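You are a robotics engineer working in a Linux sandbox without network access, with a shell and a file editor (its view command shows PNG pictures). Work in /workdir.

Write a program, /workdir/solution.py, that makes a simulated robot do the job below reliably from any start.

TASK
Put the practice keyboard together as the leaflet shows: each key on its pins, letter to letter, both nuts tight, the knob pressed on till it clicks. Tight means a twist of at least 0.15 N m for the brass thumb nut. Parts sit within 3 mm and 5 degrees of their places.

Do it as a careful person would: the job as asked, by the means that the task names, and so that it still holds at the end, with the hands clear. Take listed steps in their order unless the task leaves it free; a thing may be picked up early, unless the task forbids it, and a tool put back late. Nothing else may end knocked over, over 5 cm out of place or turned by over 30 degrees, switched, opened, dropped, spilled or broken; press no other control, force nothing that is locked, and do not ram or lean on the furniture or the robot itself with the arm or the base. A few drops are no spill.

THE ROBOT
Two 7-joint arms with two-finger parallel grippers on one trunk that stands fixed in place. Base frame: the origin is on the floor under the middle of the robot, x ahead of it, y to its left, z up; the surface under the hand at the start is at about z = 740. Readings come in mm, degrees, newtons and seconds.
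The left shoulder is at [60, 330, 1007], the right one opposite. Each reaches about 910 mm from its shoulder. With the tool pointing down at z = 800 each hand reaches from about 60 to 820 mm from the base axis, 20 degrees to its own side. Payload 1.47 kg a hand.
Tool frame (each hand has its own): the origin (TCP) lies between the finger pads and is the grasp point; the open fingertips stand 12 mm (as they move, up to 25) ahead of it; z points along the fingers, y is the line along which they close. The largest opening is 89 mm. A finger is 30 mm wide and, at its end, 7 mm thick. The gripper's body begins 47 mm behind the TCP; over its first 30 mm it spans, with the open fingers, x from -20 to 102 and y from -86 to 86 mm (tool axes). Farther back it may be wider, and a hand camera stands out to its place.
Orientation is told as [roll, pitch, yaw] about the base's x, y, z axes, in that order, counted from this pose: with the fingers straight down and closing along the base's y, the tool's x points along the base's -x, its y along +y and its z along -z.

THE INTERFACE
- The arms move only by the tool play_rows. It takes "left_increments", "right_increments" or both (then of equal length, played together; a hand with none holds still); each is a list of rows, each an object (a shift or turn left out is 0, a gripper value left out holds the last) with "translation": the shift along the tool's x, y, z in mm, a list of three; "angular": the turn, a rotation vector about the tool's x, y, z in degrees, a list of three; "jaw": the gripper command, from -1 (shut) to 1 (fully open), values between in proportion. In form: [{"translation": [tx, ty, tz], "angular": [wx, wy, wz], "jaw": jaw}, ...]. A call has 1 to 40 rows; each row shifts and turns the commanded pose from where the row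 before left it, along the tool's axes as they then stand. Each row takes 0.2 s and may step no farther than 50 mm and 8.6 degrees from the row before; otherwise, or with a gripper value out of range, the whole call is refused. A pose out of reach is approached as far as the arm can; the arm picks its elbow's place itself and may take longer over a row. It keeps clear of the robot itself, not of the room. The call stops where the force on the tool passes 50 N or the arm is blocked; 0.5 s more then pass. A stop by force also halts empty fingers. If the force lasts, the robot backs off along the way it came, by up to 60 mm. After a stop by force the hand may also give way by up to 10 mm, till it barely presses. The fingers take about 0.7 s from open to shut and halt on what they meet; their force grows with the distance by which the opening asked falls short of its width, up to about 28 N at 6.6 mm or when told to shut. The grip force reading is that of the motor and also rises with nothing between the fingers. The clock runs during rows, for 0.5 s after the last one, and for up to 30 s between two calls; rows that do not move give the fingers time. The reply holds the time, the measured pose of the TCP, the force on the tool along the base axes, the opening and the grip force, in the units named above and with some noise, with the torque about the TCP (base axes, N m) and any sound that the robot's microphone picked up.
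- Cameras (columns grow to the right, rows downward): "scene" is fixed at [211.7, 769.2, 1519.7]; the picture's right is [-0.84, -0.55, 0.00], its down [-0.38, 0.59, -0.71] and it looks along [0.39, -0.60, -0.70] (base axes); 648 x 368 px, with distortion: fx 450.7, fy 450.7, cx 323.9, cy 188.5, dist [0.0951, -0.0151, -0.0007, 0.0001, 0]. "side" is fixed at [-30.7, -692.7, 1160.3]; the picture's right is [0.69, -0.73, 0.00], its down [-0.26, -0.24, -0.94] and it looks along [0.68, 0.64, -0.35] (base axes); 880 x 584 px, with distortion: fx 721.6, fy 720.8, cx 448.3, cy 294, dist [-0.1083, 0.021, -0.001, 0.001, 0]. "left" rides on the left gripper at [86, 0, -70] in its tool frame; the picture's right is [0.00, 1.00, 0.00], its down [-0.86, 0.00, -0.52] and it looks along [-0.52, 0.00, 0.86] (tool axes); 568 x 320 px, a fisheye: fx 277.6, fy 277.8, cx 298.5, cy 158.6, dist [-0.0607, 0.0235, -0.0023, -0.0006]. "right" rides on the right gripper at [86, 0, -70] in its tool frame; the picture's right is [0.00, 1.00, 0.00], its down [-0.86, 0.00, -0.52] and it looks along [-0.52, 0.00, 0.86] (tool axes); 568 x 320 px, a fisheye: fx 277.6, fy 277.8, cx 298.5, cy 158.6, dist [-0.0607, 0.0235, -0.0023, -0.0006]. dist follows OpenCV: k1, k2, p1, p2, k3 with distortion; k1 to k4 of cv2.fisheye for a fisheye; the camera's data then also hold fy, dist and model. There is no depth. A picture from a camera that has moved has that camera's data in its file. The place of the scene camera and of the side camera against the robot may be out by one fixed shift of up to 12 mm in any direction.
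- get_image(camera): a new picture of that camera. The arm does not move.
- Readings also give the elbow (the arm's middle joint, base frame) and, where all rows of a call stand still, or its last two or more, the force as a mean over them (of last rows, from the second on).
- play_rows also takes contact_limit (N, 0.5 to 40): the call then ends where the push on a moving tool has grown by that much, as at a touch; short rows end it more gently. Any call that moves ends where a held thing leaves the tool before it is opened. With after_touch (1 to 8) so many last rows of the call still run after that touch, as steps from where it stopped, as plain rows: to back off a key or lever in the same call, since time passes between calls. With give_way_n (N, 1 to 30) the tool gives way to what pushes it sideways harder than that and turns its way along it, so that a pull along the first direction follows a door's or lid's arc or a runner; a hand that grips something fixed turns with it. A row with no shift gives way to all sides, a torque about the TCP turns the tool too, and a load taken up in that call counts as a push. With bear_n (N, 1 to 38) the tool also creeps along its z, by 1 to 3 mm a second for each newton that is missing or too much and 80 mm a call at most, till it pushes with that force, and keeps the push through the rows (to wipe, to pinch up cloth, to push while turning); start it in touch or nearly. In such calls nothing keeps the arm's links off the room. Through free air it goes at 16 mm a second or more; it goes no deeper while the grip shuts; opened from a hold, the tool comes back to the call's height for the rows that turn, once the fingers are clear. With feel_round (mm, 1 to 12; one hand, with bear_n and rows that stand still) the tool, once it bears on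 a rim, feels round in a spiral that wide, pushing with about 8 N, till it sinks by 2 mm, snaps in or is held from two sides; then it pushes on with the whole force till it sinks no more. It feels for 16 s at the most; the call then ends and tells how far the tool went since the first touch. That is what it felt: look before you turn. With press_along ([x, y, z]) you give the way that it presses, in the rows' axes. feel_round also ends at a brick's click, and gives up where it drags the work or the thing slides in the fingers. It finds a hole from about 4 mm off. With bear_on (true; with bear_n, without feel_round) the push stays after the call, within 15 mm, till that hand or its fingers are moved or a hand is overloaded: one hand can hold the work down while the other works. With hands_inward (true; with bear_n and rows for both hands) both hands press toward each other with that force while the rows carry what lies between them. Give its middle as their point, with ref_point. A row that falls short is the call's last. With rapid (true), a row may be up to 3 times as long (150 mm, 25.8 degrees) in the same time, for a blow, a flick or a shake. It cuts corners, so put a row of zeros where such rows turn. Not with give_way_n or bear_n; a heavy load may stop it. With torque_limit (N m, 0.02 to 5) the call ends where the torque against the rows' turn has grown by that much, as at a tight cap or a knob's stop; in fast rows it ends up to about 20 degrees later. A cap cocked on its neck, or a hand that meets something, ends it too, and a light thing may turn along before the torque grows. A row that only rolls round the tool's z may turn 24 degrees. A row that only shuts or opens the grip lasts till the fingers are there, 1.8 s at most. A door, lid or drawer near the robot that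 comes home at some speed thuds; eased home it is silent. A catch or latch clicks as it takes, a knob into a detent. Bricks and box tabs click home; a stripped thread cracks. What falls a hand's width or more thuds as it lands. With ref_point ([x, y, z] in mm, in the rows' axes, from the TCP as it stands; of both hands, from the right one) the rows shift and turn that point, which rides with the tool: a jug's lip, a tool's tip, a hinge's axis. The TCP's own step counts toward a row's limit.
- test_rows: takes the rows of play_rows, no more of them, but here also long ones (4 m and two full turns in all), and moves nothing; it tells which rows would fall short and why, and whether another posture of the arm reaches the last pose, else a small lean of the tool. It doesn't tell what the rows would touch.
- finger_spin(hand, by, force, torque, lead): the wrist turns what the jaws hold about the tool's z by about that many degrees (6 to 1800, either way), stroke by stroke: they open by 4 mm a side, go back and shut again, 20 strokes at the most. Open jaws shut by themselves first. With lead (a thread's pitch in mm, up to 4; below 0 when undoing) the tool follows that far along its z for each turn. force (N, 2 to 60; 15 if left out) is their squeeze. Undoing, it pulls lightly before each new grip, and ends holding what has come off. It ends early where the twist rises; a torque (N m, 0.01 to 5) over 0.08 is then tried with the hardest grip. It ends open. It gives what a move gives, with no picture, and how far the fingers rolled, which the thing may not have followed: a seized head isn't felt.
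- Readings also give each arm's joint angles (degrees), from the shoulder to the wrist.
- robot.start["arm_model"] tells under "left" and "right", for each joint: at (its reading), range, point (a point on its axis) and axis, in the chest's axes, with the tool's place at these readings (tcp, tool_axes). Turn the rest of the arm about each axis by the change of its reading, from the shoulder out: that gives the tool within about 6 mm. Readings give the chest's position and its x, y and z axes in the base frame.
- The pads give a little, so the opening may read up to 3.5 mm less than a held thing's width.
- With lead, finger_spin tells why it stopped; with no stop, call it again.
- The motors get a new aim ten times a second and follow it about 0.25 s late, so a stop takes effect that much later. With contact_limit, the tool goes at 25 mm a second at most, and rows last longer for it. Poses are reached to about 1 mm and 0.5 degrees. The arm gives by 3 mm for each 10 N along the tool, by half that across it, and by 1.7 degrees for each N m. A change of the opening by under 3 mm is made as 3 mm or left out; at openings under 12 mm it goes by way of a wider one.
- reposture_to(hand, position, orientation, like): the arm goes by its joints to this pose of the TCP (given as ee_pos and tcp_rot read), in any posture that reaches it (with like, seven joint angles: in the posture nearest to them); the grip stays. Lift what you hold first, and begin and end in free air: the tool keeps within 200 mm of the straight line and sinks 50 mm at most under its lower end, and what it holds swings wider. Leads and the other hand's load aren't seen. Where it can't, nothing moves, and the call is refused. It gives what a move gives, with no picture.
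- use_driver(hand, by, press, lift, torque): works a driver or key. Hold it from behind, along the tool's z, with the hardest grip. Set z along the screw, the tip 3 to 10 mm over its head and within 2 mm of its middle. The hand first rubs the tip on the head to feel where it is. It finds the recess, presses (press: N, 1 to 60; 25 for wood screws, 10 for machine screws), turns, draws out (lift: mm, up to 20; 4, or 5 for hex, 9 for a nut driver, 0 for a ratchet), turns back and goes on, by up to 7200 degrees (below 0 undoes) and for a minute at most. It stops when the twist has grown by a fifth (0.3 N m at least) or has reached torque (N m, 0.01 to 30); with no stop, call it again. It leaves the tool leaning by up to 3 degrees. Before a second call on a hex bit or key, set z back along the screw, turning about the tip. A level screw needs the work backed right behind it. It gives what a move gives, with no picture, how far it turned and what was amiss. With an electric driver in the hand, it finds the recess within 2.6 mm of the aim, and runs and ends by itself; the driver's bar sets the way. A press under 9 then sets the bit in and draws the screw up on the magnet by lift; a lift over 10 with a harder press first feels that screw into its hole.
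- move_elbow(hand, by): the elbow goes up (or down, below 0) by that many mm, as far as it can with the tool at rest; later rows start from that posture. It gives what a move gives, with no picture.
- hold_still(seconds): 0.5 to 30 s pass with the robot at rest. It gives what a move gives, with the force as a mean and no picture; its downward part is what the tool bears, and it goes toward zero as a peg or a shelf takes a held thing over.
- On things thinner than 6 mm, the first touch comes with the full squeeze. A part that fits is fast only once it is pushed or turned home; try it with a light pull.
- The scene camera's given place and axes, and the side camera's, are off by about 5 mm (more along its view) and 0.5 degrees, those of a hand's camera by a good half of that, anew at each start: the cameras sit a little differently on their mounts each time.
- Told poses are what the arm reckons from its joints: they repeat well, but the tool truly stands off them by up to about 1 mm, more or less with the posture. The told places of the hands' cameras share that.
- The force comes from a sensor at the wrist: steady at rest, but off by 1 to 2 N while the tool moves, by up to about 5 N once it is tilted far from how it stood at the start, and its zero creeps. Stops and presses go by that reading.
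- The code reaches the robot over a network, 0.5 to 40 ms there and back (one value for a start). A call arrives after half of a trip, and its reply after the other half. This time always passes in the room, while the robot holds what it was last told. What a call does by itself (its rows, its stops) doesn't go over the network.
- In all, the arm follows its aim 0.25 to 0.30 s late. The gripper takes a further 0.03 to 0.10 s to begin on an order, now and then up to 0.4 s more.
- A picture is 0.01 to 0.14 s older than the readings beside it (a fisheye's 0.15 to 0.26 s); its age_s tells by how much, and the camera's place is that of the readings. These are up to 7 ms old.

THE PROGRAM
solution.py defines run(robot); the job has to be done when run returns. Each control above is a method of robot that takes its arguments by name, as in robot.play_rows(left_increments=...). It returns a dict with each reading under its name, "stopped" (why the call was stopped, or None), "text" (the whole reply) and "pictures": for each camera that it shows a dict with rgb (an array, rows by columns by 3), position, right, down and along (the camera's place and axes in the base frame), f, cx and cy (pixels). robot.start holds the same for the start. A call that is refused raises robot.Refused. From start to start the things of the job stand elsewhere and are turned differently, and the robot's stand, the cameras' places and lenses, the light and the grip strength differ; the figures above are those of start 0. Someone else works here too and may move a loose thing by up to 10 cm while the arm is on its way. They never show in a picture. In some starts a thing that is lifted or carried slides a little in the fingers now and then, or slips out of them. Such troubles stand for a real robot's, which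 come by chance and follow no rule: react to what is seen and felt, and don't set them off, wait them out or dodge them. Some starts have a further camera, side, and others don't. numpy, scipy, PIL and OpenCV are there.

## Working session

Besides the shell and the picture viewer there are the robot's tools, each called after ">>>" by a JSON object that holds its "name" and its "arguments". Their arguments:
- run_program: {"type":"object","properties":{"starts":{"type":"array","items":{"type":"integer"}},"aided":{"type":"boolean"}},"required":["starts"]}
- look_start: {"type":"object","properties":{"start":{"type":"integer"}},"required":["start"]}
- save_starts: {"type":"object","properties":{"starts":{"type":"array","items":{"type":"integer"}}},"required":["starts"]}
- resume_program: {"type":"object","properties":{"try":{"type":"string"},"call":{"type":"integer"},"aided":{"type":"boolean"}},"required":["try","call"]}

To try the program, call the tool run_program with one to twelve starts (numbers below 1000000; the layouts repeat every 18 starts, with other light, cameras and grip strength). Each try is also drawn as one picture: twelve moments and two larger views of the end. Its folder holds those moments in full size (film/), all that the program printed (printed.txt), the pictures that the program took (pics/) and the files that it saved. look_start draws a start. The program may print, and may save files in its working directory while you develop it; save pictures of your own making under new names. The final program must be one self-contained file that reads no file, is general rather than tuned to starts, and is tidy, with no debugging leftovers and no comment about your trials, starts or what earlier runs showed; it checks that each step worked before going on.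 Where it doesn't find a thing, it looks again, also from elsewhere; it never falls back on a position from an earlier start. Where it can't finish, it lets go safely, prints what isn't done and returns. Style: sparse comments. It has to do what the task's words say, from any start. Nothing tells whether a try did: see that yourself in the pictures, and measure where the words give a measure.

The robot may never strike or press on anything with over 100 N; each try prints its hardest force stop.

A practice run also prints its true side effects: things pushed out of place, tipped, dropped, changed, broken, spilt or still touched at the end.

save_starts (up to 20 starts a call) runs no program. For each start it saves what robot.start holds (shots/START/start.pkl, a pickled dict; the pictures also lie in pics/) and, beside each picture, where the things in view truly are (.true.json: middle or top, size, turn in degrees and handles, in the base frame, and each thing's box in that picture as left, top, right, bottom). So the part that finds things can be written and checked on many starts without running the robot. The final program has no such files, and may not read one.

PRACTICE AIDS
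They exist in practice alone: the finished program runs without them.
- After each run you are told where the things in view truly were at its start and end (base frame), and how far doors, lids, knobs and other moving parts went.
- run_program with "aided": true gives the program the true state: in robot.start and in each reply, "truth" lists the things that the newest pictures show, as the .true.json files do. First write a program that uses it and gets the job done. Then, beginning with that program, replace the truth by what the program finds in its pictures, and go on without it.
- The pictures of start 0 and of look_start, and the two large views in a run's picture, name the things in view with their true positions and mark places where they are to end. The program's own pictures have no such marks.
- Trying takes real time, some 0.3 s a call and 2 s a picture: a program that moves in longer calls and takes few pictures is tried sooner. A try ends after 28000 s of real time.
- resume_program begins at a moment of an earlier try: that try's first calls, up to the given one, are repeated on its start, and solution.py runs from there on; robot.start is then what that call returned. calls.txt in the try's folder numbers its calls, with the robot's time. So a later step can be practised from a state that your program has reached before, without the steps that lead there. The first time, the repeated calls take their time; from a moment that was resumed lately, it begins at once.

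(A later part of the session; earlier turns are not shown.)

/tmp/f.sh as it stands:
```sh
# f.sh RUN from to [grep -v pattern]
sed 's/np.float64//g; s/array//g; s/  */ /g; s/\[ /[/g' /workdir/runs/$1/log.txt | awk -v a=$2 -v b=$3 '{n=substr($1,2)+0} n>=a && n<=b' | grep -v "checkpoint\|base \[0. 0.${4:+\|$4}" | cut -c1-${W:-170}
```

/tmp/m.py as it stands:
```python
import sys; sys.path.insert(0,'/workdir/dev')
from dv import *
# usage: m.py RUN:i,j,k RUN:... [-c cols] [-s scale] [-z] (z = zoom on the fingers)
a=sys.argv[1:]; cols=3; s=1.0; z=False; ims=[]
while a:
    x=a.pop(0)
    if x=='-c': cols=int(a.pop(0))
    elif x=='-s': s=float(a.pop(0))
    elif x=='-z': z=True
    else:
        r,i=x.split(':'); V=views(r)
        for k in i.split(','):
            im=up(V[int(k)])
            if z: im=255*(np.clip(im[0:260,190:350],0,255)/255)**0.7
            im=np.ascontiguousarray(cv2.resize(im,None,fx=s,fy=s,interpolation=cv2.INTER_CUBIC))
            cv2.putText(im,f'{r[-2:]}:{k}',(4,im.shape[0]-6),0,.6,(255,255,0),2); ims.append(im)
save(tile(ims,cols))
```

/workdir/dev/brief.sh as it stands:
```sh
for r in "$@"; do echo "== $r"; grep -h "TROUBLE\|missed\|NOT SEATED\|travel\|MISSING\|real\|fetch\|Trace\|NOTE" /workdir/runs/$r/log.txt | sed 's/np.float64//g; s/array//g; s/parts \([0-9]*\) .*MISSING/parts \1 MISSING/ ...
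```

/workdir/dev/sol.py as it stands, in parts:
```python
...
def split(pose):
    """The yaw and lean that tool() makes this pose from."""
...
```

>>> {"name": "run_program", "arguments": {"starts": [53]}}

```text
start 53: the program crashed; ended at 642 s after 481 calls; force stops 3, the hardest at 71 N; side effects: kb panel is still touched; kb nut2 is still touched; picture: runs/015_start53/film.png
truly, at the start (base frame, mm): low c piano key middle [782.0, 306.0, 748.0], turned 78.0 degrees; black piano key middle [408.0, 25.0, 753.0], turned 26.0 degrees; note d piano key middle [385.0, -305.0, 748.0], turned 109.0 degrees; black piano key middle [608.0, -143.0, 753.0], turned 106.0 degrees; note e piano key middle [605.0, 450.0, 748.0], turned -90.0 degrees; note f piano key middle [816.0, -270.0, 748.0], turned -72.0 degrees; black piano key middle [577.0, -290.0, 753.0], turned -70.0 degrees; note g piano key middle [505.0, 352.0, 748.0], turned 97.0 degrees; black piano key middle [392.0, 192.0, 753.0], turned -12.0 degrees; note a piano key middle [397.0, -129.0, 748.0], turned -51.0 degrees; black piano key middle [733.0, -141.0, 753.0], turned 90.0 degrees; note b piano key middle [753.0, 468.0, 748.0], turned -162.0 degrees; high c piano key middle [616.0, 285.0, 748.0], turned -85.0 degrees; top panel middle [744.0, 58.0, 746.0], turned -87.0 degrees; brass thumb nut middle [597.0, -195.0, 748.0], turned -30.0 degrees; brass thumb nut middle [613.0, -394.0, 748.0], turned -108.0 degrees
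truly, at the end (base frame, mm): low c piano key middle [782.0, 306.0, 748.0], turned 78.0 degrees; black piano key middle [408.0, 25.0, 753.0], turned 26.0 degrees; note d piano key middle [385.0, -305.0, 748.0], turned 109.0 degrees; black piano key middle [608.0, -143.0, 753.0], turned 106.0 degrees; note e piano key middle [605.0, 450.0, 748.0], turned -90.0 degrees; note f piano key middle [816.0, -270.0, 748.0], turned -72.0 degrees; black piano key middle [577.0, -290.0, 753.0], turned -70.0 degrees; note g piano key middle [505.0, 352.0, 748.0], turned 97.0 degrees; black piano key middle [392.0, 192.0, 753.0], turned -12.0 degrees; note a piano key middle [397.0, -129.0, 748.0], turned -51.0 degrees; black piano key middle [733.0, -141.0, 753.0], turned 90.0 degrees; note b piano key middle [753.0, 468.0, 748.0], turned -162.0 degrees; high c piano key middle [616.0, 285.0, 748.0], turned -85.0 degrees; top panel middle [684.0, 85.0, 785.0], turned -98.0 degrees; brass thumb nut middle [666.0, -50.0, 805.0], turned -160.0 degrees; brass thumb nut middle [702.0, 220.0, 805.0], turned -15.0 degrees
last):
  File "solution.py", line 1767, in run
    job.assemble()
    ~~~~~~~~~~~~^^
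  File "solution.py", line 1746, in assemble
    self.free_hand()
    ~~~~~~~~~~~~~~^^
  File "solution.py", line 1734, in free_hand
    self.put_aside()
    ~~~~~~~~~~~~~~^^
  File "solution.py", line 1518, in put_aside
    self.lay(plan_staging(self.arms, part, grip, self.seats(part.shape), self.relief())[1])
    ~~~~~~~~^^^^^^^^^^^^^^^^^^^^^^^^^^^^^^^^^^^^^^^^^^^^^^^^^^^^^^^^^^^^^^^^^^^^^^^^^^^^^^^
  File "solution.py", line 1495, in lay
    self.travel(raised(goal, 16))
    ~~~~~~~~~~~^^^^^^^^^^^^^^^^^^
  File "solution.py", line 1303, in travel
    arm.move(*goals or [goal], opening=opening)
    ~~~~~~~~^^^^^^^^^^^^^^^^^^^^^^^^^^^^^^^^^^^
  File "solution.py", line 323, in move
    self.follow(self.path(goals), **options)
    ~~~~~~~~~~~^^^^^^^^^^^^^^^^^^^^^^^^^^^^^
  File "solution.py", line 278, in follow
    raise Trouble(f"the {self.name} arm fell short")
<run_path>.Trouble: the left arm fell short

During handling of the above exception, another exception occurred:

Traceback (most recent call last):
  File "solution.py", line 1838, in run
    _run(_Spy(robot))
    ~~~~^^^^^^^^^^^^^
  File "solution.py", line 1770, in run
    job.free_hand()
    ~~~~~~~~~~~~~^^
  File "solution.py", line 1734, in free_hand
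    self.put_aside()
    ~~~~~~~~~~~~~~^^
  File "solution.py", line 1518, in put_aside
    self.lay(plan_staging(self.arms, part, grip, self.seats(part.shape), self.relief())[1])
    ~~~~~~~~^^^^^^^^^^^^^^^^^^^^^^^^^^^^^^^^^^^^^^^^^^^^^^^^^^^^^^^^^^^^^^^^^^^^^^^^^^^^^^^
  File "solution.py", line 1495, in lay
    self.travel(raised(goal, 16))
    ~~~~~~~~~~~^^^^^^^^^^^^^^^^^^
  File "solution.py", line 1303, in travel
    arm.move(*goals or [goal], opening=opening)
    ~~~~~~~~^^^^^^^^^^^^^^^^^^^^^^^^^^^^^^^^^^^
  File "solution.py", line 323, in move
    self.follow(self.path(goals), **options)
    ~~~~~~~~~~~^^^^^^^^^^^^^^^^^^^^^^^^^^^^^
  File "solution.py", line 271, in follow
    raise Trouble(f"the {self.name} arm was stopped: {stopped}")
<run_path>.Trouble: the left arm was stopped: stopped in row 2 (left hand): the force on the tool passed its limit at 70 N (the readings are from after the stop); the commanded pose is now the measured one
```

```bash
cd /workdir; sed -n '/plan nut/,$p' runs/015_start53/log.txt | sed 's/np.float64//g; s/array//g; s/  */ /g; s/\[ /[/g' | grep -v "checkpoint\|\] base\|\] view\| down " | cut -c1-150 | head -150
```

```text
[102 152] plan nut [597.34 -195.26 748.81] right 25 39.7
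[106 160] take nut ((0.92), ([-0.69, -0.34, -0.3 , 0. , 0. , -0.27])) ((0.58), ([-3.05, -0.28, -0.01, -0. , -0. , 0.69]))
[109 164] gripped 0.0 23.1 [1.36 -0.49 0.21 -0. -0. 0.13]
[116 174] regrip [-0.6 0.2 0.4] [-0.5 0.2 0.5] 23.1 [0.1 -0.2 -0.3 0.01 0.01 -0.01]
[116 174] hold [0.43 0. 29.1 ]
[120 182] held [0.22 0.21 -0.02 0.01 -0. -0. ] 28 0.82 dot 0 23.1
[120 182] stud [-1.32 -0.3 ] 25 0.8333333333333334
[120 182] vision stud [133.6 62.71] model [134. 64.]
[129 191] landed 0 0 [0.42 0.09 5.5 ] F [0.2 0.1 0.4] M [-0.03 0.03 0. ] 23.1
[131 194] turned 45 [0.72 -0.11 5.3 ] F [1.1 -1.9 3.9] M [-0.03 0.01 0.01] 23.1
[133 195] pulled [0.72 -0.11 5.3 ] F [0. 0.1 0.8] M [0. 0. -0.02] 23.1
[136 199] turned 135 [0.52 -0.41 5.2 ] F [2.29 -4. 5. ] M [-0.14 0.01 0.02] 23.1
[138 201] pulled [0.42 -0.31 5.2 ] F [1.6 -2.2 -0.1] M [-0.02 0.06 0.01] 23.1
[141 205] turned 270 [0.02 -0.01 4.7 ] F [0.8 -2. 4.1] M [-0.05 0.04 0.01] 23.1
[143 206] pulled [0.02 -0.01 4.7 ] F [0.3 -0. 0.8] M [0.01 0.05 -0.02] 23.1
[146 213] undone [0.62 0.39 5.5 ] F [0.5 -0. 3. ] M [0.04 0.01 -0.01] 23.1
[148 216] lifted 0.0 [0.62 -0.21 12.2 ] F [0.3 -0. -0.1] M [-0.01 0.05 0. ] 23.1
[154 223] landed 0 1 [-0.98 1.39 6. ] F [-0.9 1.1 -1.8] M [0.06 0.13 0.02] 23.1
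[156 225] turned 45 [-1.48 1.99 6. ] F [-0.8 -1.6 6.7] M [-0.1 -0.05 0.01] 23.1
[158 227] pulled [-1.38 1.99 6. ] F [-2.2 0.8 3.3] M [-0.02 -0.01 0. ] 23.1
[161 230] turned 135 [-0.98 3.19 5.6 ] F [-1.3 1.4 5.7] M [0.09 0.01 0.02] 23.1
[163 232] pulled [-0.98 3.19 5.6 ] F [-2.29 4.3 1. ] M [0.12 0.06 0.02] 23.1
[166 236] turned 270 [0.42 2.19 5.1 ] F [-0.2 0.5 4.9] M [0.03 -0.02 0.01] 23.1
[168 238] pulled [0.42 2.09 5.1 ] F [1.8 1.5 0.6] M [-0.01 -0.09 0.01] 23.1
[171 244] undone [-0.38 1.39 5.9 ] F [0.7 0.7 3.1] M [0.01 0.04 0. ] 23.1
[173 247] lifted 0.0 [-0.18 0.69 12.6 ] F [-0.1 0.2 -0.1] M [-0.03 -0.01 -0.01] 23.1
[178 253] landed 0 -1 [0.62 -0.71 8.9 ] F [1.3 1.4 0. ] M [0.05 -0. 0. ] 23.1
[180 256] turned 45 [1.12 -0.51 6.6 ] F [3. -2.1 5.5] M [-0.04 -0.04 0. ] 23.1
[182 258] pulled [1.02 -0.41 6.6 ] F [2.5 0.3 2.9] M [-0.06 -0.06 -0.02] 23.1
[185 261] turned 135 [0.91 -1.51 6.4 ] F [2.6 -2.7 3.8] M [-0.02 -0.07 0.03] 23.1
[187 263] pulled [0.81 -1.41 6.4 ] F [1.8 -1.7 -0.1] M [-0.05 -0.06 0.03] 23.1
[190 267] turned 270 [0.12 -0.61 6. ] F [1.7 -1.4 3.6] M [-0.03 -0.02 0.03] 23.1
[192 269] pulled [0.12 -0.71 6. ] F [0.2 0.2 0.5] M [-0.01 -0.03 0.02] 23.1
[195 275] undone [0.31 -1.11 6.3 ] F [1.3 -0.4 3.3] M [-0.04 -0.02 0.01] 23.1
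[197 278] lifted 0.0 [0.82 -0.71 13. ] F [-0.4 0. -0.1] M [-0.01 -0.08 0. ] 23.1
[202 284] landed 1 0 [0.42 0.29 6. ] F [0. 0.1 0.6] M [-0.03 0.04 0.01] 23.1
[204 286] turned 45 [0.12 0.49 5.8 ] F [0.9 -2.8 5.3] M [-0.01 -0.02 0.01] 23.1
[206 288] pulled [0.12 0.49 5.8 ] F [-0.2 0. 0.4] M [-0.02 -0.02 -0.02] 23.1
[209 292] turned 135 [0.72 1.29 5.6 ] F [-0.4 1.2 3.2] M [-0.05 -0.03 0.02] 23.1
[211 294] pulled [0.72 1.29 5.6 ] F [-0.3 0.3 0.4] M [0.01 -0.02 0. ] 23.1
[214 298] turned 270 [1.62 0.39 5.2 ] F [0.8 -1. 4.8] M [-0.05 -0.01 0.02] 23.1
[216 299] pulled [1.62 0.39 5.2 ] F [-0.5 0.7 -1.9] M [0.01 -0.02 -0.02] 23.1
[219 306] undone [0.62 0.39 6.1 ] F [0.9 -0.3 3.2] M [-0.05 -0.01 0. ] 23.1
[221 309] lifted 0.0 [0.62 1.09 13.6 ] F [-0.2 -0.1 0. ] M [0.02 -0.03 0.01] 23.1
[228 317] landed -1 0 [-0.28 0.59 8.4 ] F [-0.1 -0.1 0. ] M [0.02 -0.01 0.01] 23.1
[230 319] turned 45 [-0.48 1.39 6.1 ] F [0.9 -2.5 4.9] M [-0.04 -0.06 0.02] 23.1
[232 320] pulled [-0.48 1.29 6.1 ] F [-0. -0.6 3. ] M [0.01 -0.04 -0.01] 23.1
[235 324] turned 135 [-0.48 1.79 6. ] F [0.2 0.5 5. ] M [0.01 -0.07 0.03] 23.1
[237 326] pulled [-0.48 1.79 6. ] F [-0.7 3.2 0.1] M [0.1 -0.03 0.01] 23.1
[240 330] turned 270 [0.52 1.19 5.2 ] F [0.7 -0. 4.5] M [-0.08 0.03 -0.03] 23.1
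[242 332] pulled [0.52 1.19 5.2 ] F [1.8 1.6 1. ] M [-0.01 -0.01 0. ] 23.1
[245 338] undone [-0.38 0.79 6.2 ] F [2. 0.5 3.1] M [0.01 -0.03 0. ] 23.1
[247 341] lifted 0.0 [-0.38 0.19 12.4 ] F [-0.2 -0.1 0. ] M [0.02 -0.03 0. ] 23.1
[255 350] landed 0 2 [0.32 2.19 6. ] F [-0.1 0. 0.8] M [-0.01 -0.02 0.01] 23.1
[257 352] turned 45 [0.42 2.09 5.8 ] F [1.1 -2.5 5.2] M [-0.09 -0.04 0.01] 23.1
[259 354] pulled [0.42 2.09 5.8 ] F [0. 0. 0.5] M [0.01 0.02 -0.01] 23.1
[262 357] turned 135 [0.32 1.89 5.5 ] F [1.79 -4.3 5.1 ] M [-0.05 0. 0.01] 23.1
[264 359] pulled [0.32 1.89 5.5 ] F [-0.4 0.1 -1.8] M [0.04 -0.03 0.02] 23.1
[267 363] turned 270 [0.52 1.99 5. ] F [1.2 -2.9 3.9] M [-0.1 -0.03 0.03] 23.1
[269 365] pulled [0.52 1.89 5. ] F [0.1 -0.4 3.1] M [-0.04 -0.03 0.02] 23.1
[272 371] undone [1.02 2.09 5.8 ] F [-0.7 -0.4 0.6] M [-0.02 0. 0.01] 23.1
[274 374] lifted 0.0 [0.62 1.89 13.6 ] F [0.1 0.1 0. ] M [-0.03 0.01 0. ] 23.1
[282 383] landed 0 -2 [-0.08 -0.91 8. ] F [0.2 -0. 0.6] M [-0.02 0. 0. ] 23.1
[291 391] landed 2 0 [1.92 0.38 7.9 ] F [0.4 0.1 0.3] M [-0.03 0.01 0.01] 23.1
[300 399] landed -2 0 [-1.68 0.09 7.8 ] F [0. 0.2 0.2] M [-0.03 0.02 0. ] 23.1
[309 407] landed 0 3 [0.42 3.69 7.5 ] F [0.3 -0.7 0.3] M [-0.01 -0.02 -0.01] 23.1
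[311 409] turned 45 [0.22 3.39 5.8 ] F [1.5 -2.8 5.1] M [-0.1 -0.04 -0.01] 23.1
[313 411] pulled [0.22 3.39 5.8 ] F [0.2 0.1 0.8] M [-0.04 0. -0.02] 23.1
[316 414] turned 135 [0.52 4.39 5.3 ] F [0.8 -1.4 3.8] M [-0.06 0. -0.01] 23.1
[318 416] pulled [0.52 4.39 5.3 ] F [0.3 0.1 0.7] M [0.01 0.05 -0.03] 23.1
[321 420] turned 270 [1.12 3.59 4.7 ] F [2.79 -4. 5.4 ] M [-0.02 -0.05 0.02] 23.1
[323 422] pulled [1.12 3.59 4.8 ] F [2.3 -1.4 0.3] M [0.05 -0.01 -0.02] 23.1
[326 428] undone [0.42 3.49 5.7 ] F [1.2 -0.2 3.2] M [-0.02 0.01 -0.01] 23.1
[328 432] lifted 0.0 [0.02 3.49 13. ] F [-0.1 -0.1 -0.1] M [0.01 -0.02 0. ] 23.1
[336 440] landed 0 0 [-0.08 0.19 7.7 ] F [-0.2 0.6 0.9] M [-0.08 -0.03 0.01] 23.1
[367 479] seated nut [1.31 -0.83 5.1 0. 0. -0. ] 5.3 54 0.84 dot 0
[367 479] NOT SEATED
[370 482] seated nut [0.15 -0.37 5.39 -0. 0. -0. ] 5.4 48 0.75 dot 0
[370 482] NOT SEATED
[370 482] plan nut [613.38 -394.23 749.21] right 1019 39.7
[370 482] fetch nut right 53 [0. 0. 27.6] (15.000000000000002, ([0., -0.])) [386. -48. 740.] 60
[374 494] take nut ((0.77), ([-0.2 , 0.26, -0.16, -0. , -0. , 0.04])) ((0.52), ([-2.33, -0.4 , 0.02, 0. , -0. , -0.22]))
[377 498] gripped 0.0 23.9 [-0.42 0.38 0.85 -0.1 0. -0.1 ]
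[384 509] regrip [0. -0.6 0. ] [0. -0.6 0.1] 23.9 [0.3 0.2 -0.4 -0.03 0.05 0. ]
[384 509] hold [-0.58 0. 29.1 ]
[385 510] travel right 262 4 [385.71 -48.5 785.1 ]
[387 520] laid 0.502117527175982 23.9
[389 522] plan nut [386. -48. 749.2] left 31 39.7
[391 532] elbow 91 [12.8 -574. 1171.1] [-98.1 -359.8 1258.1] -108.4 -148.6 [0.69 0.65 0.3 0.1 0.1 0.1 ] None
[394 537] take nut ((0.91), ([1.59, -1.22, -0.06, 0. , -0. , 0.06])) ((0.59), ([-0.48, -1.13, 0.01, -0. , -0. , 0.27]))
[397 541] gripped 0.0 23.9 [0.39 -0.68 -1.16 0.1 -0.2 0.06]
[404 551] regrip [-0.3 0.1 -0.3] [-0.3 0. -0.2] 23.9 [-0.3 -0.1 -0.1 0.01 -0.04 -0.01]
[404 551] hold [-0. 0. 29.1]
[408 557] held [0.43 -0.44 -1.53 -0. -0.02 0. ] 24 0.6 dot 0 23.9
[408 557] stud [-1.18 -1.15] 19 0.6333333333333333
[408 557] vision stud [-136.41 63.55] model [-138. 64.]
[417 573] landed 0 0 [0.57 -0.1 6.9 ] F [-0. -0.4 0.3] M [0.02 0.01 0.01] 23.7
[426 581] landed 0 1 [0.67 0.6 8.8 ] F [0.1 -0. 0.5] M [-0.01 0.02 0.01] 23.7
[435 589] landed 0 -1 [-0.04 -1.5 6.9 ] F [-0. -0.4 0.5] M [0.05 0.04 0. ] 23.7
[444 598] landed 1 0 [-0.03 0.2 7.4 ] F [-1.21 -2.7 5.1 ] M [-0.14 0.04 0.01] 23.1
[453 606] landed -1 0 [-2.43 0.41 7.6 ] F [-0.31 -2.8 5.5 ] M [-0.09 -0.04 0. ] 23.1
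[462 614] landed 0 2 [-1.53 2.3 7.7 ] F [-1. -0.2 7.7] M [0.01 -0.01 0.04] 23.1
[469 620] TROUBLE the left arm fell short [637. 176.3 834.8]
[471 626] TROUBLE the left arm was stopped: stopped in row 16 (left hand): the force on the tool passed its limit at 50 N (the readings are from after
[474 631] TROUBLE the left arm fell short [702.1 220.1 815.7]
[476 634] TROUBLE the left arm was stopped: stopped in row 2 (left hand): the force on the tool passed its limit at 71 N (the readings are from after 
[479 639] TROUBLE the left arm fell short [702.6 220.2 815.7]
[481 642] real 1575.7528021335602 cpu 40.460388047
```

```bash
cd /workdir; python3 - <<'E'
import re
for l in open('runs/015_start53/mycalls.txt'):
    n=int(l.split()[0])
    if 409<=n<=471:
        o=re.findall(r'\{.*?\}',l)[0]; r=re.sub(r'\{.*?\}','',l); g=re.findall(r'\[[^\]]*\]',r)
        if 'hold_still' in l and n%9!=3: continue
        print(n,l.split()[1],l.split()[2][:4],o.replace("'left_increments': ",''),*g[:4],r.split(']')[4].split('[')[0],r.split(']')[-1][:110].strip())
E
```

```text
409 565.5 play {40} [638.5, 174.6, 840.5] [0.2, -0.2, -54.8] [-0.3, 0.0, -0.7] [-0.01, -0.04, -0.01]  23.7 27.8  
410 566.3 play {1} [638.8, 174.6, 835.9] [0.2, -0.2, -54.7] [-0.1, 0.0, -0.1] [-0.02, -0.02, -0.02]  23.7 28.3  
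412 568.0 play {1} [638.7, 174.6, 833.9] [0.2, -0.2, -54.7] [-0.3, 0.1, -0.2] [-0.04, -0.05, -0.02]  23.7 27.6  
413 568.8 play {1} [638.9, 174.6, 833.7] [-0.3, -0.1, -55.2] [-0.3, 0.2, -0.4] [-0.06, -0.05, -0.02]  23.7 28.2  
414 569.5 play {1} [638.0, 175.2, 833.6] [0.3, 0.3, -54.6] [-0.1, 0.2, -0.3] [-0.05, -0.02, -0.02]  23.7 27.7  
415 570.3 play {1} [638.1, 173.8, 833.3] [0.2, -0.2, -55.1] [-0.3, 0.0, -0.4] [-0.02, -0.04, -0.02]  23.7 27.7  
416 571.9 play {7, 'contact_limit': 3} [638.5, 174.3, 827.5] [0.1, -0.2, -55.1] [-0.6, 0.3, 0.1] [-0.03, -0.07, -0.02]  23.7 27.8  stopped in row 5 (left hand): the force on the tool changed by as much as was asked; the commanded pose now lTraceback (most recent call last):
  File "<stdin>", line 7, in <module>
IndexError: list index out of range
```

View /workdir/runs/015_start53/film.png

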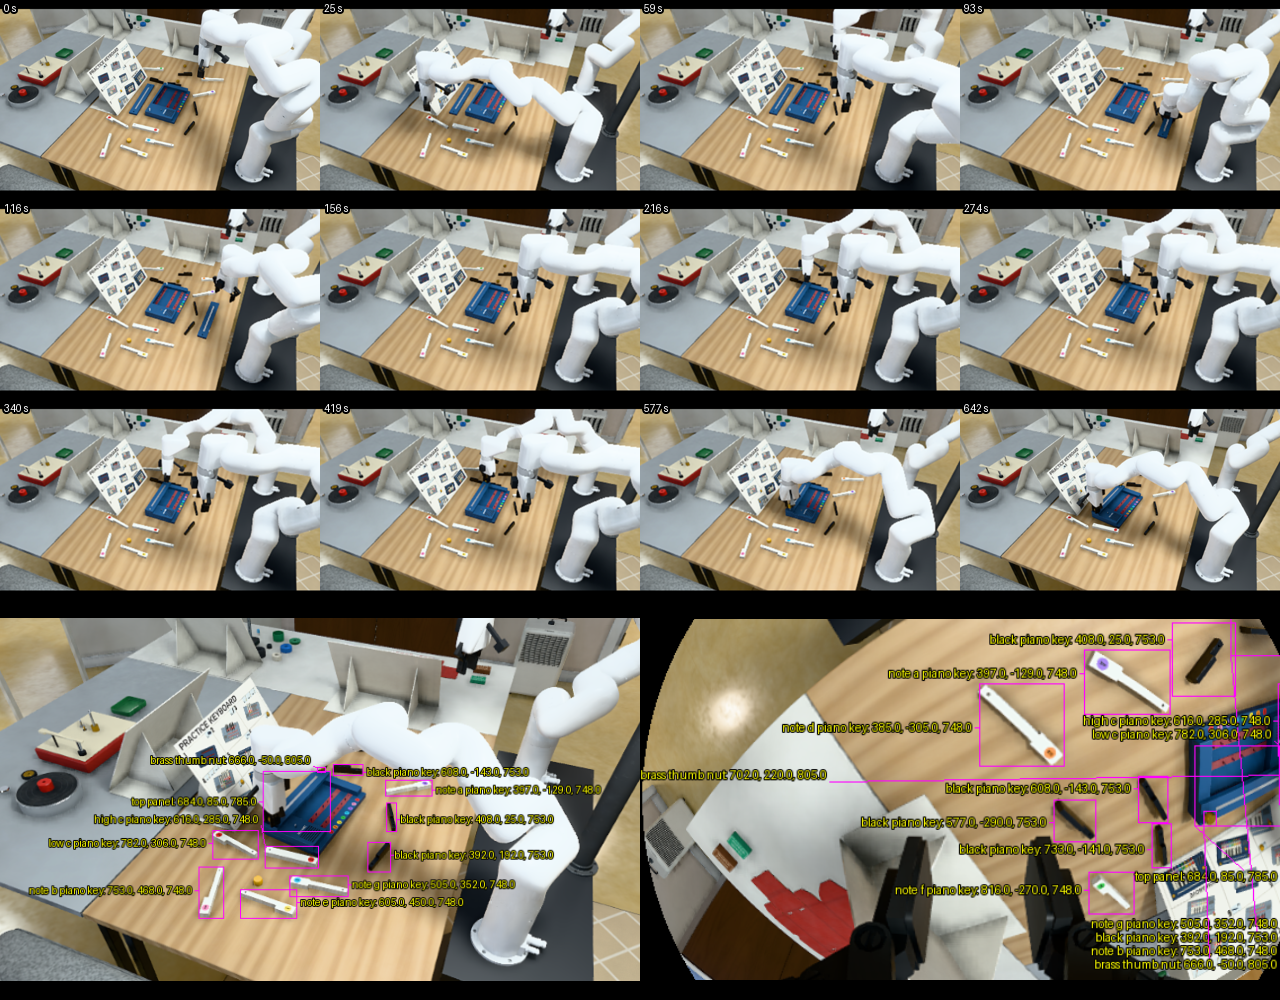

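```bash
cd /workdir; cat > /tmp/c.py <<'E'
import re,sys
r,a,b=sys.argv[1],int(sys.argv[2]),int(sys.argv[3])
for l in open(f'/workdir/runs/{r}/mycalls.txt'):
    n=int(l.split()[0])
    if a<=n<=b:
        o=re.findall(r'\{.*?\}',l)[0]; t=re.sub(r'\{.*?\}','',l); g=re.findall(r'\[[^\]]*\]',t)
        if len(g)<4: continue
        o=re.sub(r"'(l|r)\w+_increments': ",r'\1',o).replace("'contact_limit': ",'c')
        print(n,l.split()[1],l.split()[2][:4],o,*[x.replace(', ',' ') for x in g[:3+('-m' in sys.argv)]],t.split(']')[4].split('[')[0].strip(),*([g[4].replace(', ',' ')] if '-j' in sys.argv else []),t.split(']')[-1].replace('the force on the tool changed by as much as was asked','TOUCH').replace('the commanded pose','CP')[:int(sys.argv[4]) if len(sys.argv)>4 and sys.argv[4].isdigit() else 60].strip())
E
python3 /tmp/c.py 015_start53 416 471 120
```

```text
416 571.9 play {l7, c3} [638.5 174.3 827.5] [0.1 -0.2 -55.1] [-0.6 0.3 0.1] 23.7 27.8 stopped in row 5 (left hand): TOUCH; CP now lies on the row's line, as far along as the tool got
418 573.8 play {l1} [638.3 174.1 833.4] [0.1 -0.1 -55.1] [-0.3 0.2 -1.2] 23.7 27.7 
419 574.5 play {l1} [639.8 174.5 836.0] [-0.2 -0.1 -55.1] [-0.2 0.4 -0.5] 23.7 27.8 
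421 576.3 play {l1} [639.8 174.6 833.2] [-0.3 -0.1 -55.1] [-0.4 0.2 -0.6] 23.7 28.3 
422 577.0 play {l1} [639.6 174.5 834.1] [0.2 -0.2 -54.6] [-0.3 0.2 -0.5] 23.7 28.1 
423 577.8 play {l1} [639.2 175.5 834.0] [0.3 0.3 -55.1] [-0.4 0.2 -0.5] 23.7 28.1 
424 578.6 play {l1} [640.0 174.5 833.8] [-0.3 -0.1 -54.6] [-0.2 0.0 -0.5] 23.7 28.4 
425 580.0 play {l7, c3} [639.2 174.2 829.4] [-0.3 -0.1 -54.6] [-0.1 0.0 0.1] 23.7 27.4 stopped in row 4 (left hand): TOUCH; CP now lies on the row's line, as far along as the tool got
427 581.7 play {l1} [639.0 174.0 835.7] [-0.3 -0.1 -54.6] [0.0 0.0 -0.4] 23.7 28.0 
428 582.5 play {l1} [637.8 174.5 835.5] [0.2 -0.2 -55.2] [0.0 0.0 -0.6] 23.7 27.9 
430 584.2 play {l1} [637.7 174.5 834.1] [0.2 -0.2 -55.1] [-0.1 0.3 -0.5] 23.7 27.4 
431 585.0 play {l1} [637.6 174.5 833.7] [-0.3 -0.1 -54.6] [-0.3 0.2 -0.5] 23.7 27.9 
432 585.8 play {l1} [637.7 174.7 833.6] [0.3 0.3 -55.1] [-0.1 0.1 -0.2] 23.7 28.4 
433 586.5 play {l1} [637.4 174.5 833.0] [-0.3 -0.1 -54.6] [0.0 0.1 -0.5] 23.7 27.6 
434 588.0 play {l7, c3} [637.1 174.9 827.5] [-0.2 -0.1 -54.6] [-0.3 0.0 -0.1] 23.7 27.8 stopped in row 5 (left hand): TOUCH; CP now lies on the row's line, as far along as the tool got
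436 589.8 play {l1} [635.9 175.0 829.0] [-0.3 0.2 -54.6] [-0.7 0.3 -8.1] 23.7 27.7 
437 590.5 play {l1} [638.8 173.0 833.0] [-0.3 -0.2 -54.7] [-0.8 -1.4 -8.7] 23.7 28.1 
439 592.3 play {l1} [638.2 173.4 831.2] [0.0 0.2 -55.0] [-1.5 -1.6 -8.7] 23.7 28.0 
440 593.0 play {l1} [639.0 172.8 832.9] [-0.1 -0.2 -55.1] [-1.3 -2.5 -9.0] 23.7 28.5 
441 593.8 play {l1} [637.9 173.4 833.9] [-0.1 0.2 -54.7] [-1.8 -2.9 -9.0] 23.1 27.6 
442 594.5 play {l1} [638.4 173.5 833.5] [0.1 0.1 -54.7] [-1.9 -3.1 -9.0] 23.1 27.9 
443 596.5 play {l7, c3} [638.8 174.9 828.0] [0.1 -0.1 -54.6] [-3.7 -1.1 -3.7] 23.1 28.1 stopped in row 7 (left hand): TOUCH; CP now lies on the row's line, as far along as the tool got
445 598.2 play {l1} [638.6 174.2 830.6] [0.3 0.0 -54.6] [-1.3 -2.1 -8.9] 23.1 27.8 
446 599.0 play {l1} [638.1 173.8 832.3] [0.3 0.0 -55.2] [-1.6 -3.5 -9.2] 23.1 27.9 
448 600.7 play {l1} [638.1 174.4 831.2] [0.1 -0.1 -55.2] [-1.8 -3.3 -9.0] 23.1 27.9 
449 601.5 play {l1} [638.1 175.0 832.7] [0.1 -0.1 -54.8] [-1.7 -3.7 -9.5] 23.1 27.9 
450 602.2 play {l1} [638.2 175.4 833.1] [0.0 -0.1 -54.8] [-1.9 -3.8 -9.5] 23.1 27.8 
451 603.0 play {l1} [638.3 175.6 833.5] [0.0 0.2 -55.0] [-1.7 -4.3 -9.4] 23.1 28.2 
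452 604.9 play {l7, c3} [639.0 177.3 828.2] [-0.4 0.1 -55.0] [-3.3 -1.7 -4.2] 23.1 28.0 stopped in row 7 (left hand): TOUCH; CP now lies on the row's line, as far along as the tool got
454 606.6 play {l1} [638.7 177.0 830.7] [-0.4 0.1 -55.1] [-1.6 -3.8 -9.7] 23.1 27.8 
455 607.4 play {l1} [640.1 175.8 832.8] [-0.1 0.1 -55.1] [-1.5 -1.1 -8.7] 23.1 28.1 
457 609.2 play {l1} [641.2 175.5 831.6] [-0.1 0.0 -55.0] [0.3 1.5 -7.7] 23.1 28.0 
458 609.9 play {l1} [640.7 175.3 832.9] [0.1 0.2 -55.0] [0.9 2.6 -7.7] 23.1 27.6 
459 610.7 play {l1} [640.5 175.2 833.4] [0.1 0.2 -55.0] [1.4 2.6 -7.9] 23.1 28.3 
460 611.4 play {l1} [639.6 175.6 834.0] [0.2 -0.1 -54.4] [1.7 3.3 -7.3] 23.1 27.8 
461 613.1 play {l7, c3} [640.9 176.4 828.3] [0.0 -0.2 -54.2] [-2.2 1.5 -2.8] 23.1 28.1 stopped in row 6 (left hand): TOUCH; CP now lies on the row's line, as far along as the tool got
463 614.8 play {l1} [639.7 176.4 830.2] [0.2 0.0 -54.2] [-0.9 0.3 -8.2] 23.1 28.0 
464 615.6 play {l1} [637.8 176.8 833.0] [0.2 -0.2 -54.3] [0.0 -0.5 -8.5] 23.1 28.3 
466 617.4 play {l1} [637.6 177.1 831.4] [0.3 0.2 -54.7] [-0.5 0.4 -7.8] 23.1 28.0 
467 618.2 play {l1} [636.8 177.2 833.3] [-0.1 0.0 -54.6] [0.2 2.5 -7.9] 23.1 27.9 
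468 619.0 play {l1} [637.0 176.3 834.8] [0.2 0.2 -54.8] [1.7 4.0 -7.1] 23.1 27.6 
471 626.5 play {l16} [701.1 219.3 821.9] [0.4 0.6 -119.9] [-2.5 -0.3 -6.3] 23.1 27.7 stops so far: 1, the hardest at 50 N | stopped in row 16 (left hand): the force on the tool passed its limit at 50 N (t
```

```bash
cd /workdir; W=200 sh /tmp/f.sh 014_start41 345 366 "view"; python3 /tmp/c.py 014_start41 355 362 200 -j; echo; W=200 sh /tmp/f.sh 014_start43 148 160 "view";  python3 /tmp/c.py 014_start43 153 159 200; grep -B4 -A6 "G is not" runs/014_start41/log.txt | sed 's/np.float64//g; s/array//g; s/  */ /g' | cut -c1-250
```

```text
[348 577] down 1.3 [-0.53 -0.45 -1.26 -0.2 -0.1 -0.07] [0. -1.6 1.1 0.06 -0.04 -0.14]
[353 581] base [-0.02 -0.03 0.45 -0. -0. -0. ] 264 70 0 0.9 [0.06 0.05 0.02]
[353 581] seated high C [0.23 0.22 -0.5 0.22 0.02 0.33] 1.1 146 0.99 dot 22
[353 581] plan top panel [710.57 86.08 745.2 ] left 58 66
[356 586] take top panel ((0.98), ([-0.76, -0.16, 0.39, 0. , 0. , 0.08]))
[358 588] TROUBLE the left arm fell short [711.9 124.3 789.9]
[361 595] TROUBLE the left arm fell short [725.8 85.7 924.2]
357 587.2 play {l2} [711.9 124.3 790.0] [0.7 0.1 89.8] [-3.8 1.8 18.1] 67.9 6.5 [8.3 56.8 16.0 61.9 -14.6 63.8 -66.3] 
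360 594.4 play {l22} [725.7 85.4 924.4] [-3.4 -4.0 0.1] [-0.1 -0.7 0.1] 88.9 0.1 [5.2 55.0 32.9 48.2 -25.6 77.4 -150.9] 

[151 236] base [0.06 -0.27 -0.16 -0. 0. 0.03] 123 70 0 0.95 [0.04 0.03 0.02]
[151 236] seated black [0.34 0.35]
[151 236] plan low C [723.6 283.71 748.08] right 1020 38.5
[151 236] fetch low C left 27 [-4.7 -4. 27.67] (-89.99999999999999, ([0., -0.])) [386. 72. 740.] -150
[155 247] take low C ((0.97), ([0.03, 0.05, -0.11, 0. , -0. , -0.07]))
[157 250] missed 13.361037693673985 25.2
[159 252] TROUBLE the fingers missed the low C [718.5 288.9 800.6]
153 246.4 play {l23} [718.4 288.4 826.8] [-0.2 0.2 -179.3] [0.0 0.2 0.3] 60.4 0.1 stops so far: 1, the hardest at 50 N
156 248.6 play {l2} [718.8 288.5 786.8] [-0.2 0.2 -179.3] [0.2 0.3 -0.1] 25.2 0.0 stops so far: 1, the hardest at 50 N
157 249.9 play {l5, c4} [718.6 288.8 781.0] [-0.2 0.1 -179.3] [0.2 0.1 0.7] 25.2 0.1 stops so far: 1, the hardest at 50 N | stopped in row 4 (left hand): TOUCH; CP now lies on the row's line, as far along as the tool got
158 250.7 play {l1} [718.7 288.8 781.1] [-0.2 0.2 -179.3] [0.1 0.1 0.3] 25.2 0.0 stops so far: 1, the hardest at 50 N
159 251.8 play {l1} [718.5 288.9 800.6] [0.1 -0.1 -179.3] [0.2 0.2 0.2] 25.2 0.2 stops so far: 1, the hardest at 50 N
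[246 393] plan G [328.5 332.12 748.02] left 46 38.5
[249 408] elbow 84 [ -9.1 107. 1190.9] [ -44. 239. 1271.1] 76.2 99.7 [ 0.25 -0.19 -0.2 -0. 0. 0.1 ] None
[251 409] view 44 left
[251 409] take G ((-0.45), ([ 3.7 , -5.85, -0. , 0. , 0. , 0.56]))
[251 409] TROUBLE the G is not where it was [302.2 369. 832.7]
[251 409] checkpoint 251
[256 421] view 45 left
[259 424] view 46 left
[262 428] view 47 left
[262 428] parts 3 G[386. 289.]0.99 high C[723. 390.]0.99 A[ 537. -218.]0.98 B[539. 528.]0.98 knob[671. 449.]0.96 nut[ 376. -256.]0.92 nut[ 533. -361.]0.87 top panel[711. 86.]0.69 
[262 428] checkpoint 262
```

```bash
cd /workdir; grep -n -m1 "hardest" runs/014_start43/mycalls.txt | cut -c1-500; W=200 sh /tmp/f.sh 014_start43 152 175 "base" | head -20; grep "\[35[36] \|\[36[0-9] " runs/014_start41/log.txt | grep view; for s in 36 37 38 39 41 43 46 47 49 50 51 53; do echo $s $(grep -o "stops so far: [0-9]*, the hardest at [0-9]* N" runs/014_start$s/mycalls.txt | tail -1); done
```

```text
76:76 117.2 play_rows {'right_increments': 1} [365.9, 69.4, 779.0] [-0.1, 0.0, 14.6] [-0.3, -0.5, 2.8] [-0.06, 0.04, 0.0] 12.0 0.0 [67.5, 23.7, -15.1, 120.7, 10.0, 36.7, -149.1] [135.9, -183.2, 1255.3] stops so far: 1, the hardest at 50 N | stopped in row 1 (right hand): the force on the tool passed its limit at 50 N (the readings are from after the stop); the commanded pose is now the measured one
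[155 247] view 31 left
[155 247] take low C ((0.97), ([0.03, 0.05, -0.11, 0. , -0. , -0.07]))
[157 250] missed 13.361037693673985 25.2
[159 252] TROUBLE the fingers missed the low C [718.5 288.9 800.6]
[163 262] view 32 left
[166 265] view 33 left
[169 269] view 34 left
[169 269] parts 3 G[555. 357.]0.99 high C[703. 230.]0.99 knob[718. 376.]0.99 B[841. 350.]0.98 D[770. -361.]0.98 E[381. 427.]0.97 low C[645. 294.]0.97 A[576. -219.]0.92 F[699. -211.]0.92 top panel[735.
[169 269] plan low C [645.06 294.3 748.12] left 1008 38.5
[169 269] fetch low C left 11 [-4.7 -4. 27.67] (-89.99999999999999, ([0., -0.])) [602. 288. 740.] -60
[172 283] view 35 left
[172 283] take low C ((0.95), ([-0.02, 0.51, 0.18, 0. , 0. , -0.07]))
[175 287] gripped 0.0 13.2 [0.52 0.33 0.06 -0.1 0.1 0.14]
[353 581] view 59 left
[356 586] view 60 left
[365 598] view 61 left
[368 601] view 62 left
36
37
38
39
41
43 stops so far: 1, the hardest at 50 N
46
47
49
50
51
53
```

```bash
cd /workdir; python3 /tmp/c.py 014_start43 70 80 200; W=200 sh /tmp/f.sh 014_start43 66 82 "base\|view"; python3 /tmp/m.py -c 2 -s 1.3 014_start43:31,32 014_start41:60,61
```

```text
71 112.5 play {r7} [366.5 69.8 838.3] [-0.1 -0.1 14.7] [-0.3 -0.1 0.1] 59.6 0.1 
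74 114.7 play {r2} [365.6 69.5 797.5] [-0.1 0.0 14.7] [0.4 -0.1 -0.1] 27.6 0.0 
75 116.3 play {r5, c4} [365.9 69.5 778.8] [-0.1 0.0 14.7] [0.4 0.2 0.1] 27.6 0.0 
76 117.2 play {r1} [365.9 69.4 779.0] [-0.1 0.0 14.6] [-0.3 -0.5 2.8] 12.0 0.0 stops so far: 1, the hardest at 50 N | stopped in row 1 (right hand): the force on the tool passed its limit at 50 N (the readings are from after the stop); CP is now the measured one
77 118.2 play {r1} [365.7 69.3 779.0] [0.0 -0.1 14.6] [0.2 0.0 0.1] 12.0 28.3 stops so far: 1, the hardest at 50 N
78 119.2 play {r2} [366.1 69.2 791.3] [-0.1 -0.1 14.7] [0.2 -0.3 -0.1] 12.0 27.9 stops so far: 1, the hardest at 50 N
79 122.5 play {r12} [561.3 88.4 833.6] [-0.1 -0.3 0.1] [0.1 0.0 -0.1] 12.0 28.2 stops so far: 1, the hardest at 50 N
[70 110] seated black [0.36 0.37]
[70 110] plan black key [377.76 72.59 752.82] right 7 27.5
[73 114] take black key ((0.82), ([0.11, -0.3 , 0.32, 0. , -0. , -0.09]))
[77 118] gripped 0.0 12.0 [0.65 0.01 -0.24 -0. -0.1 0.04]
```

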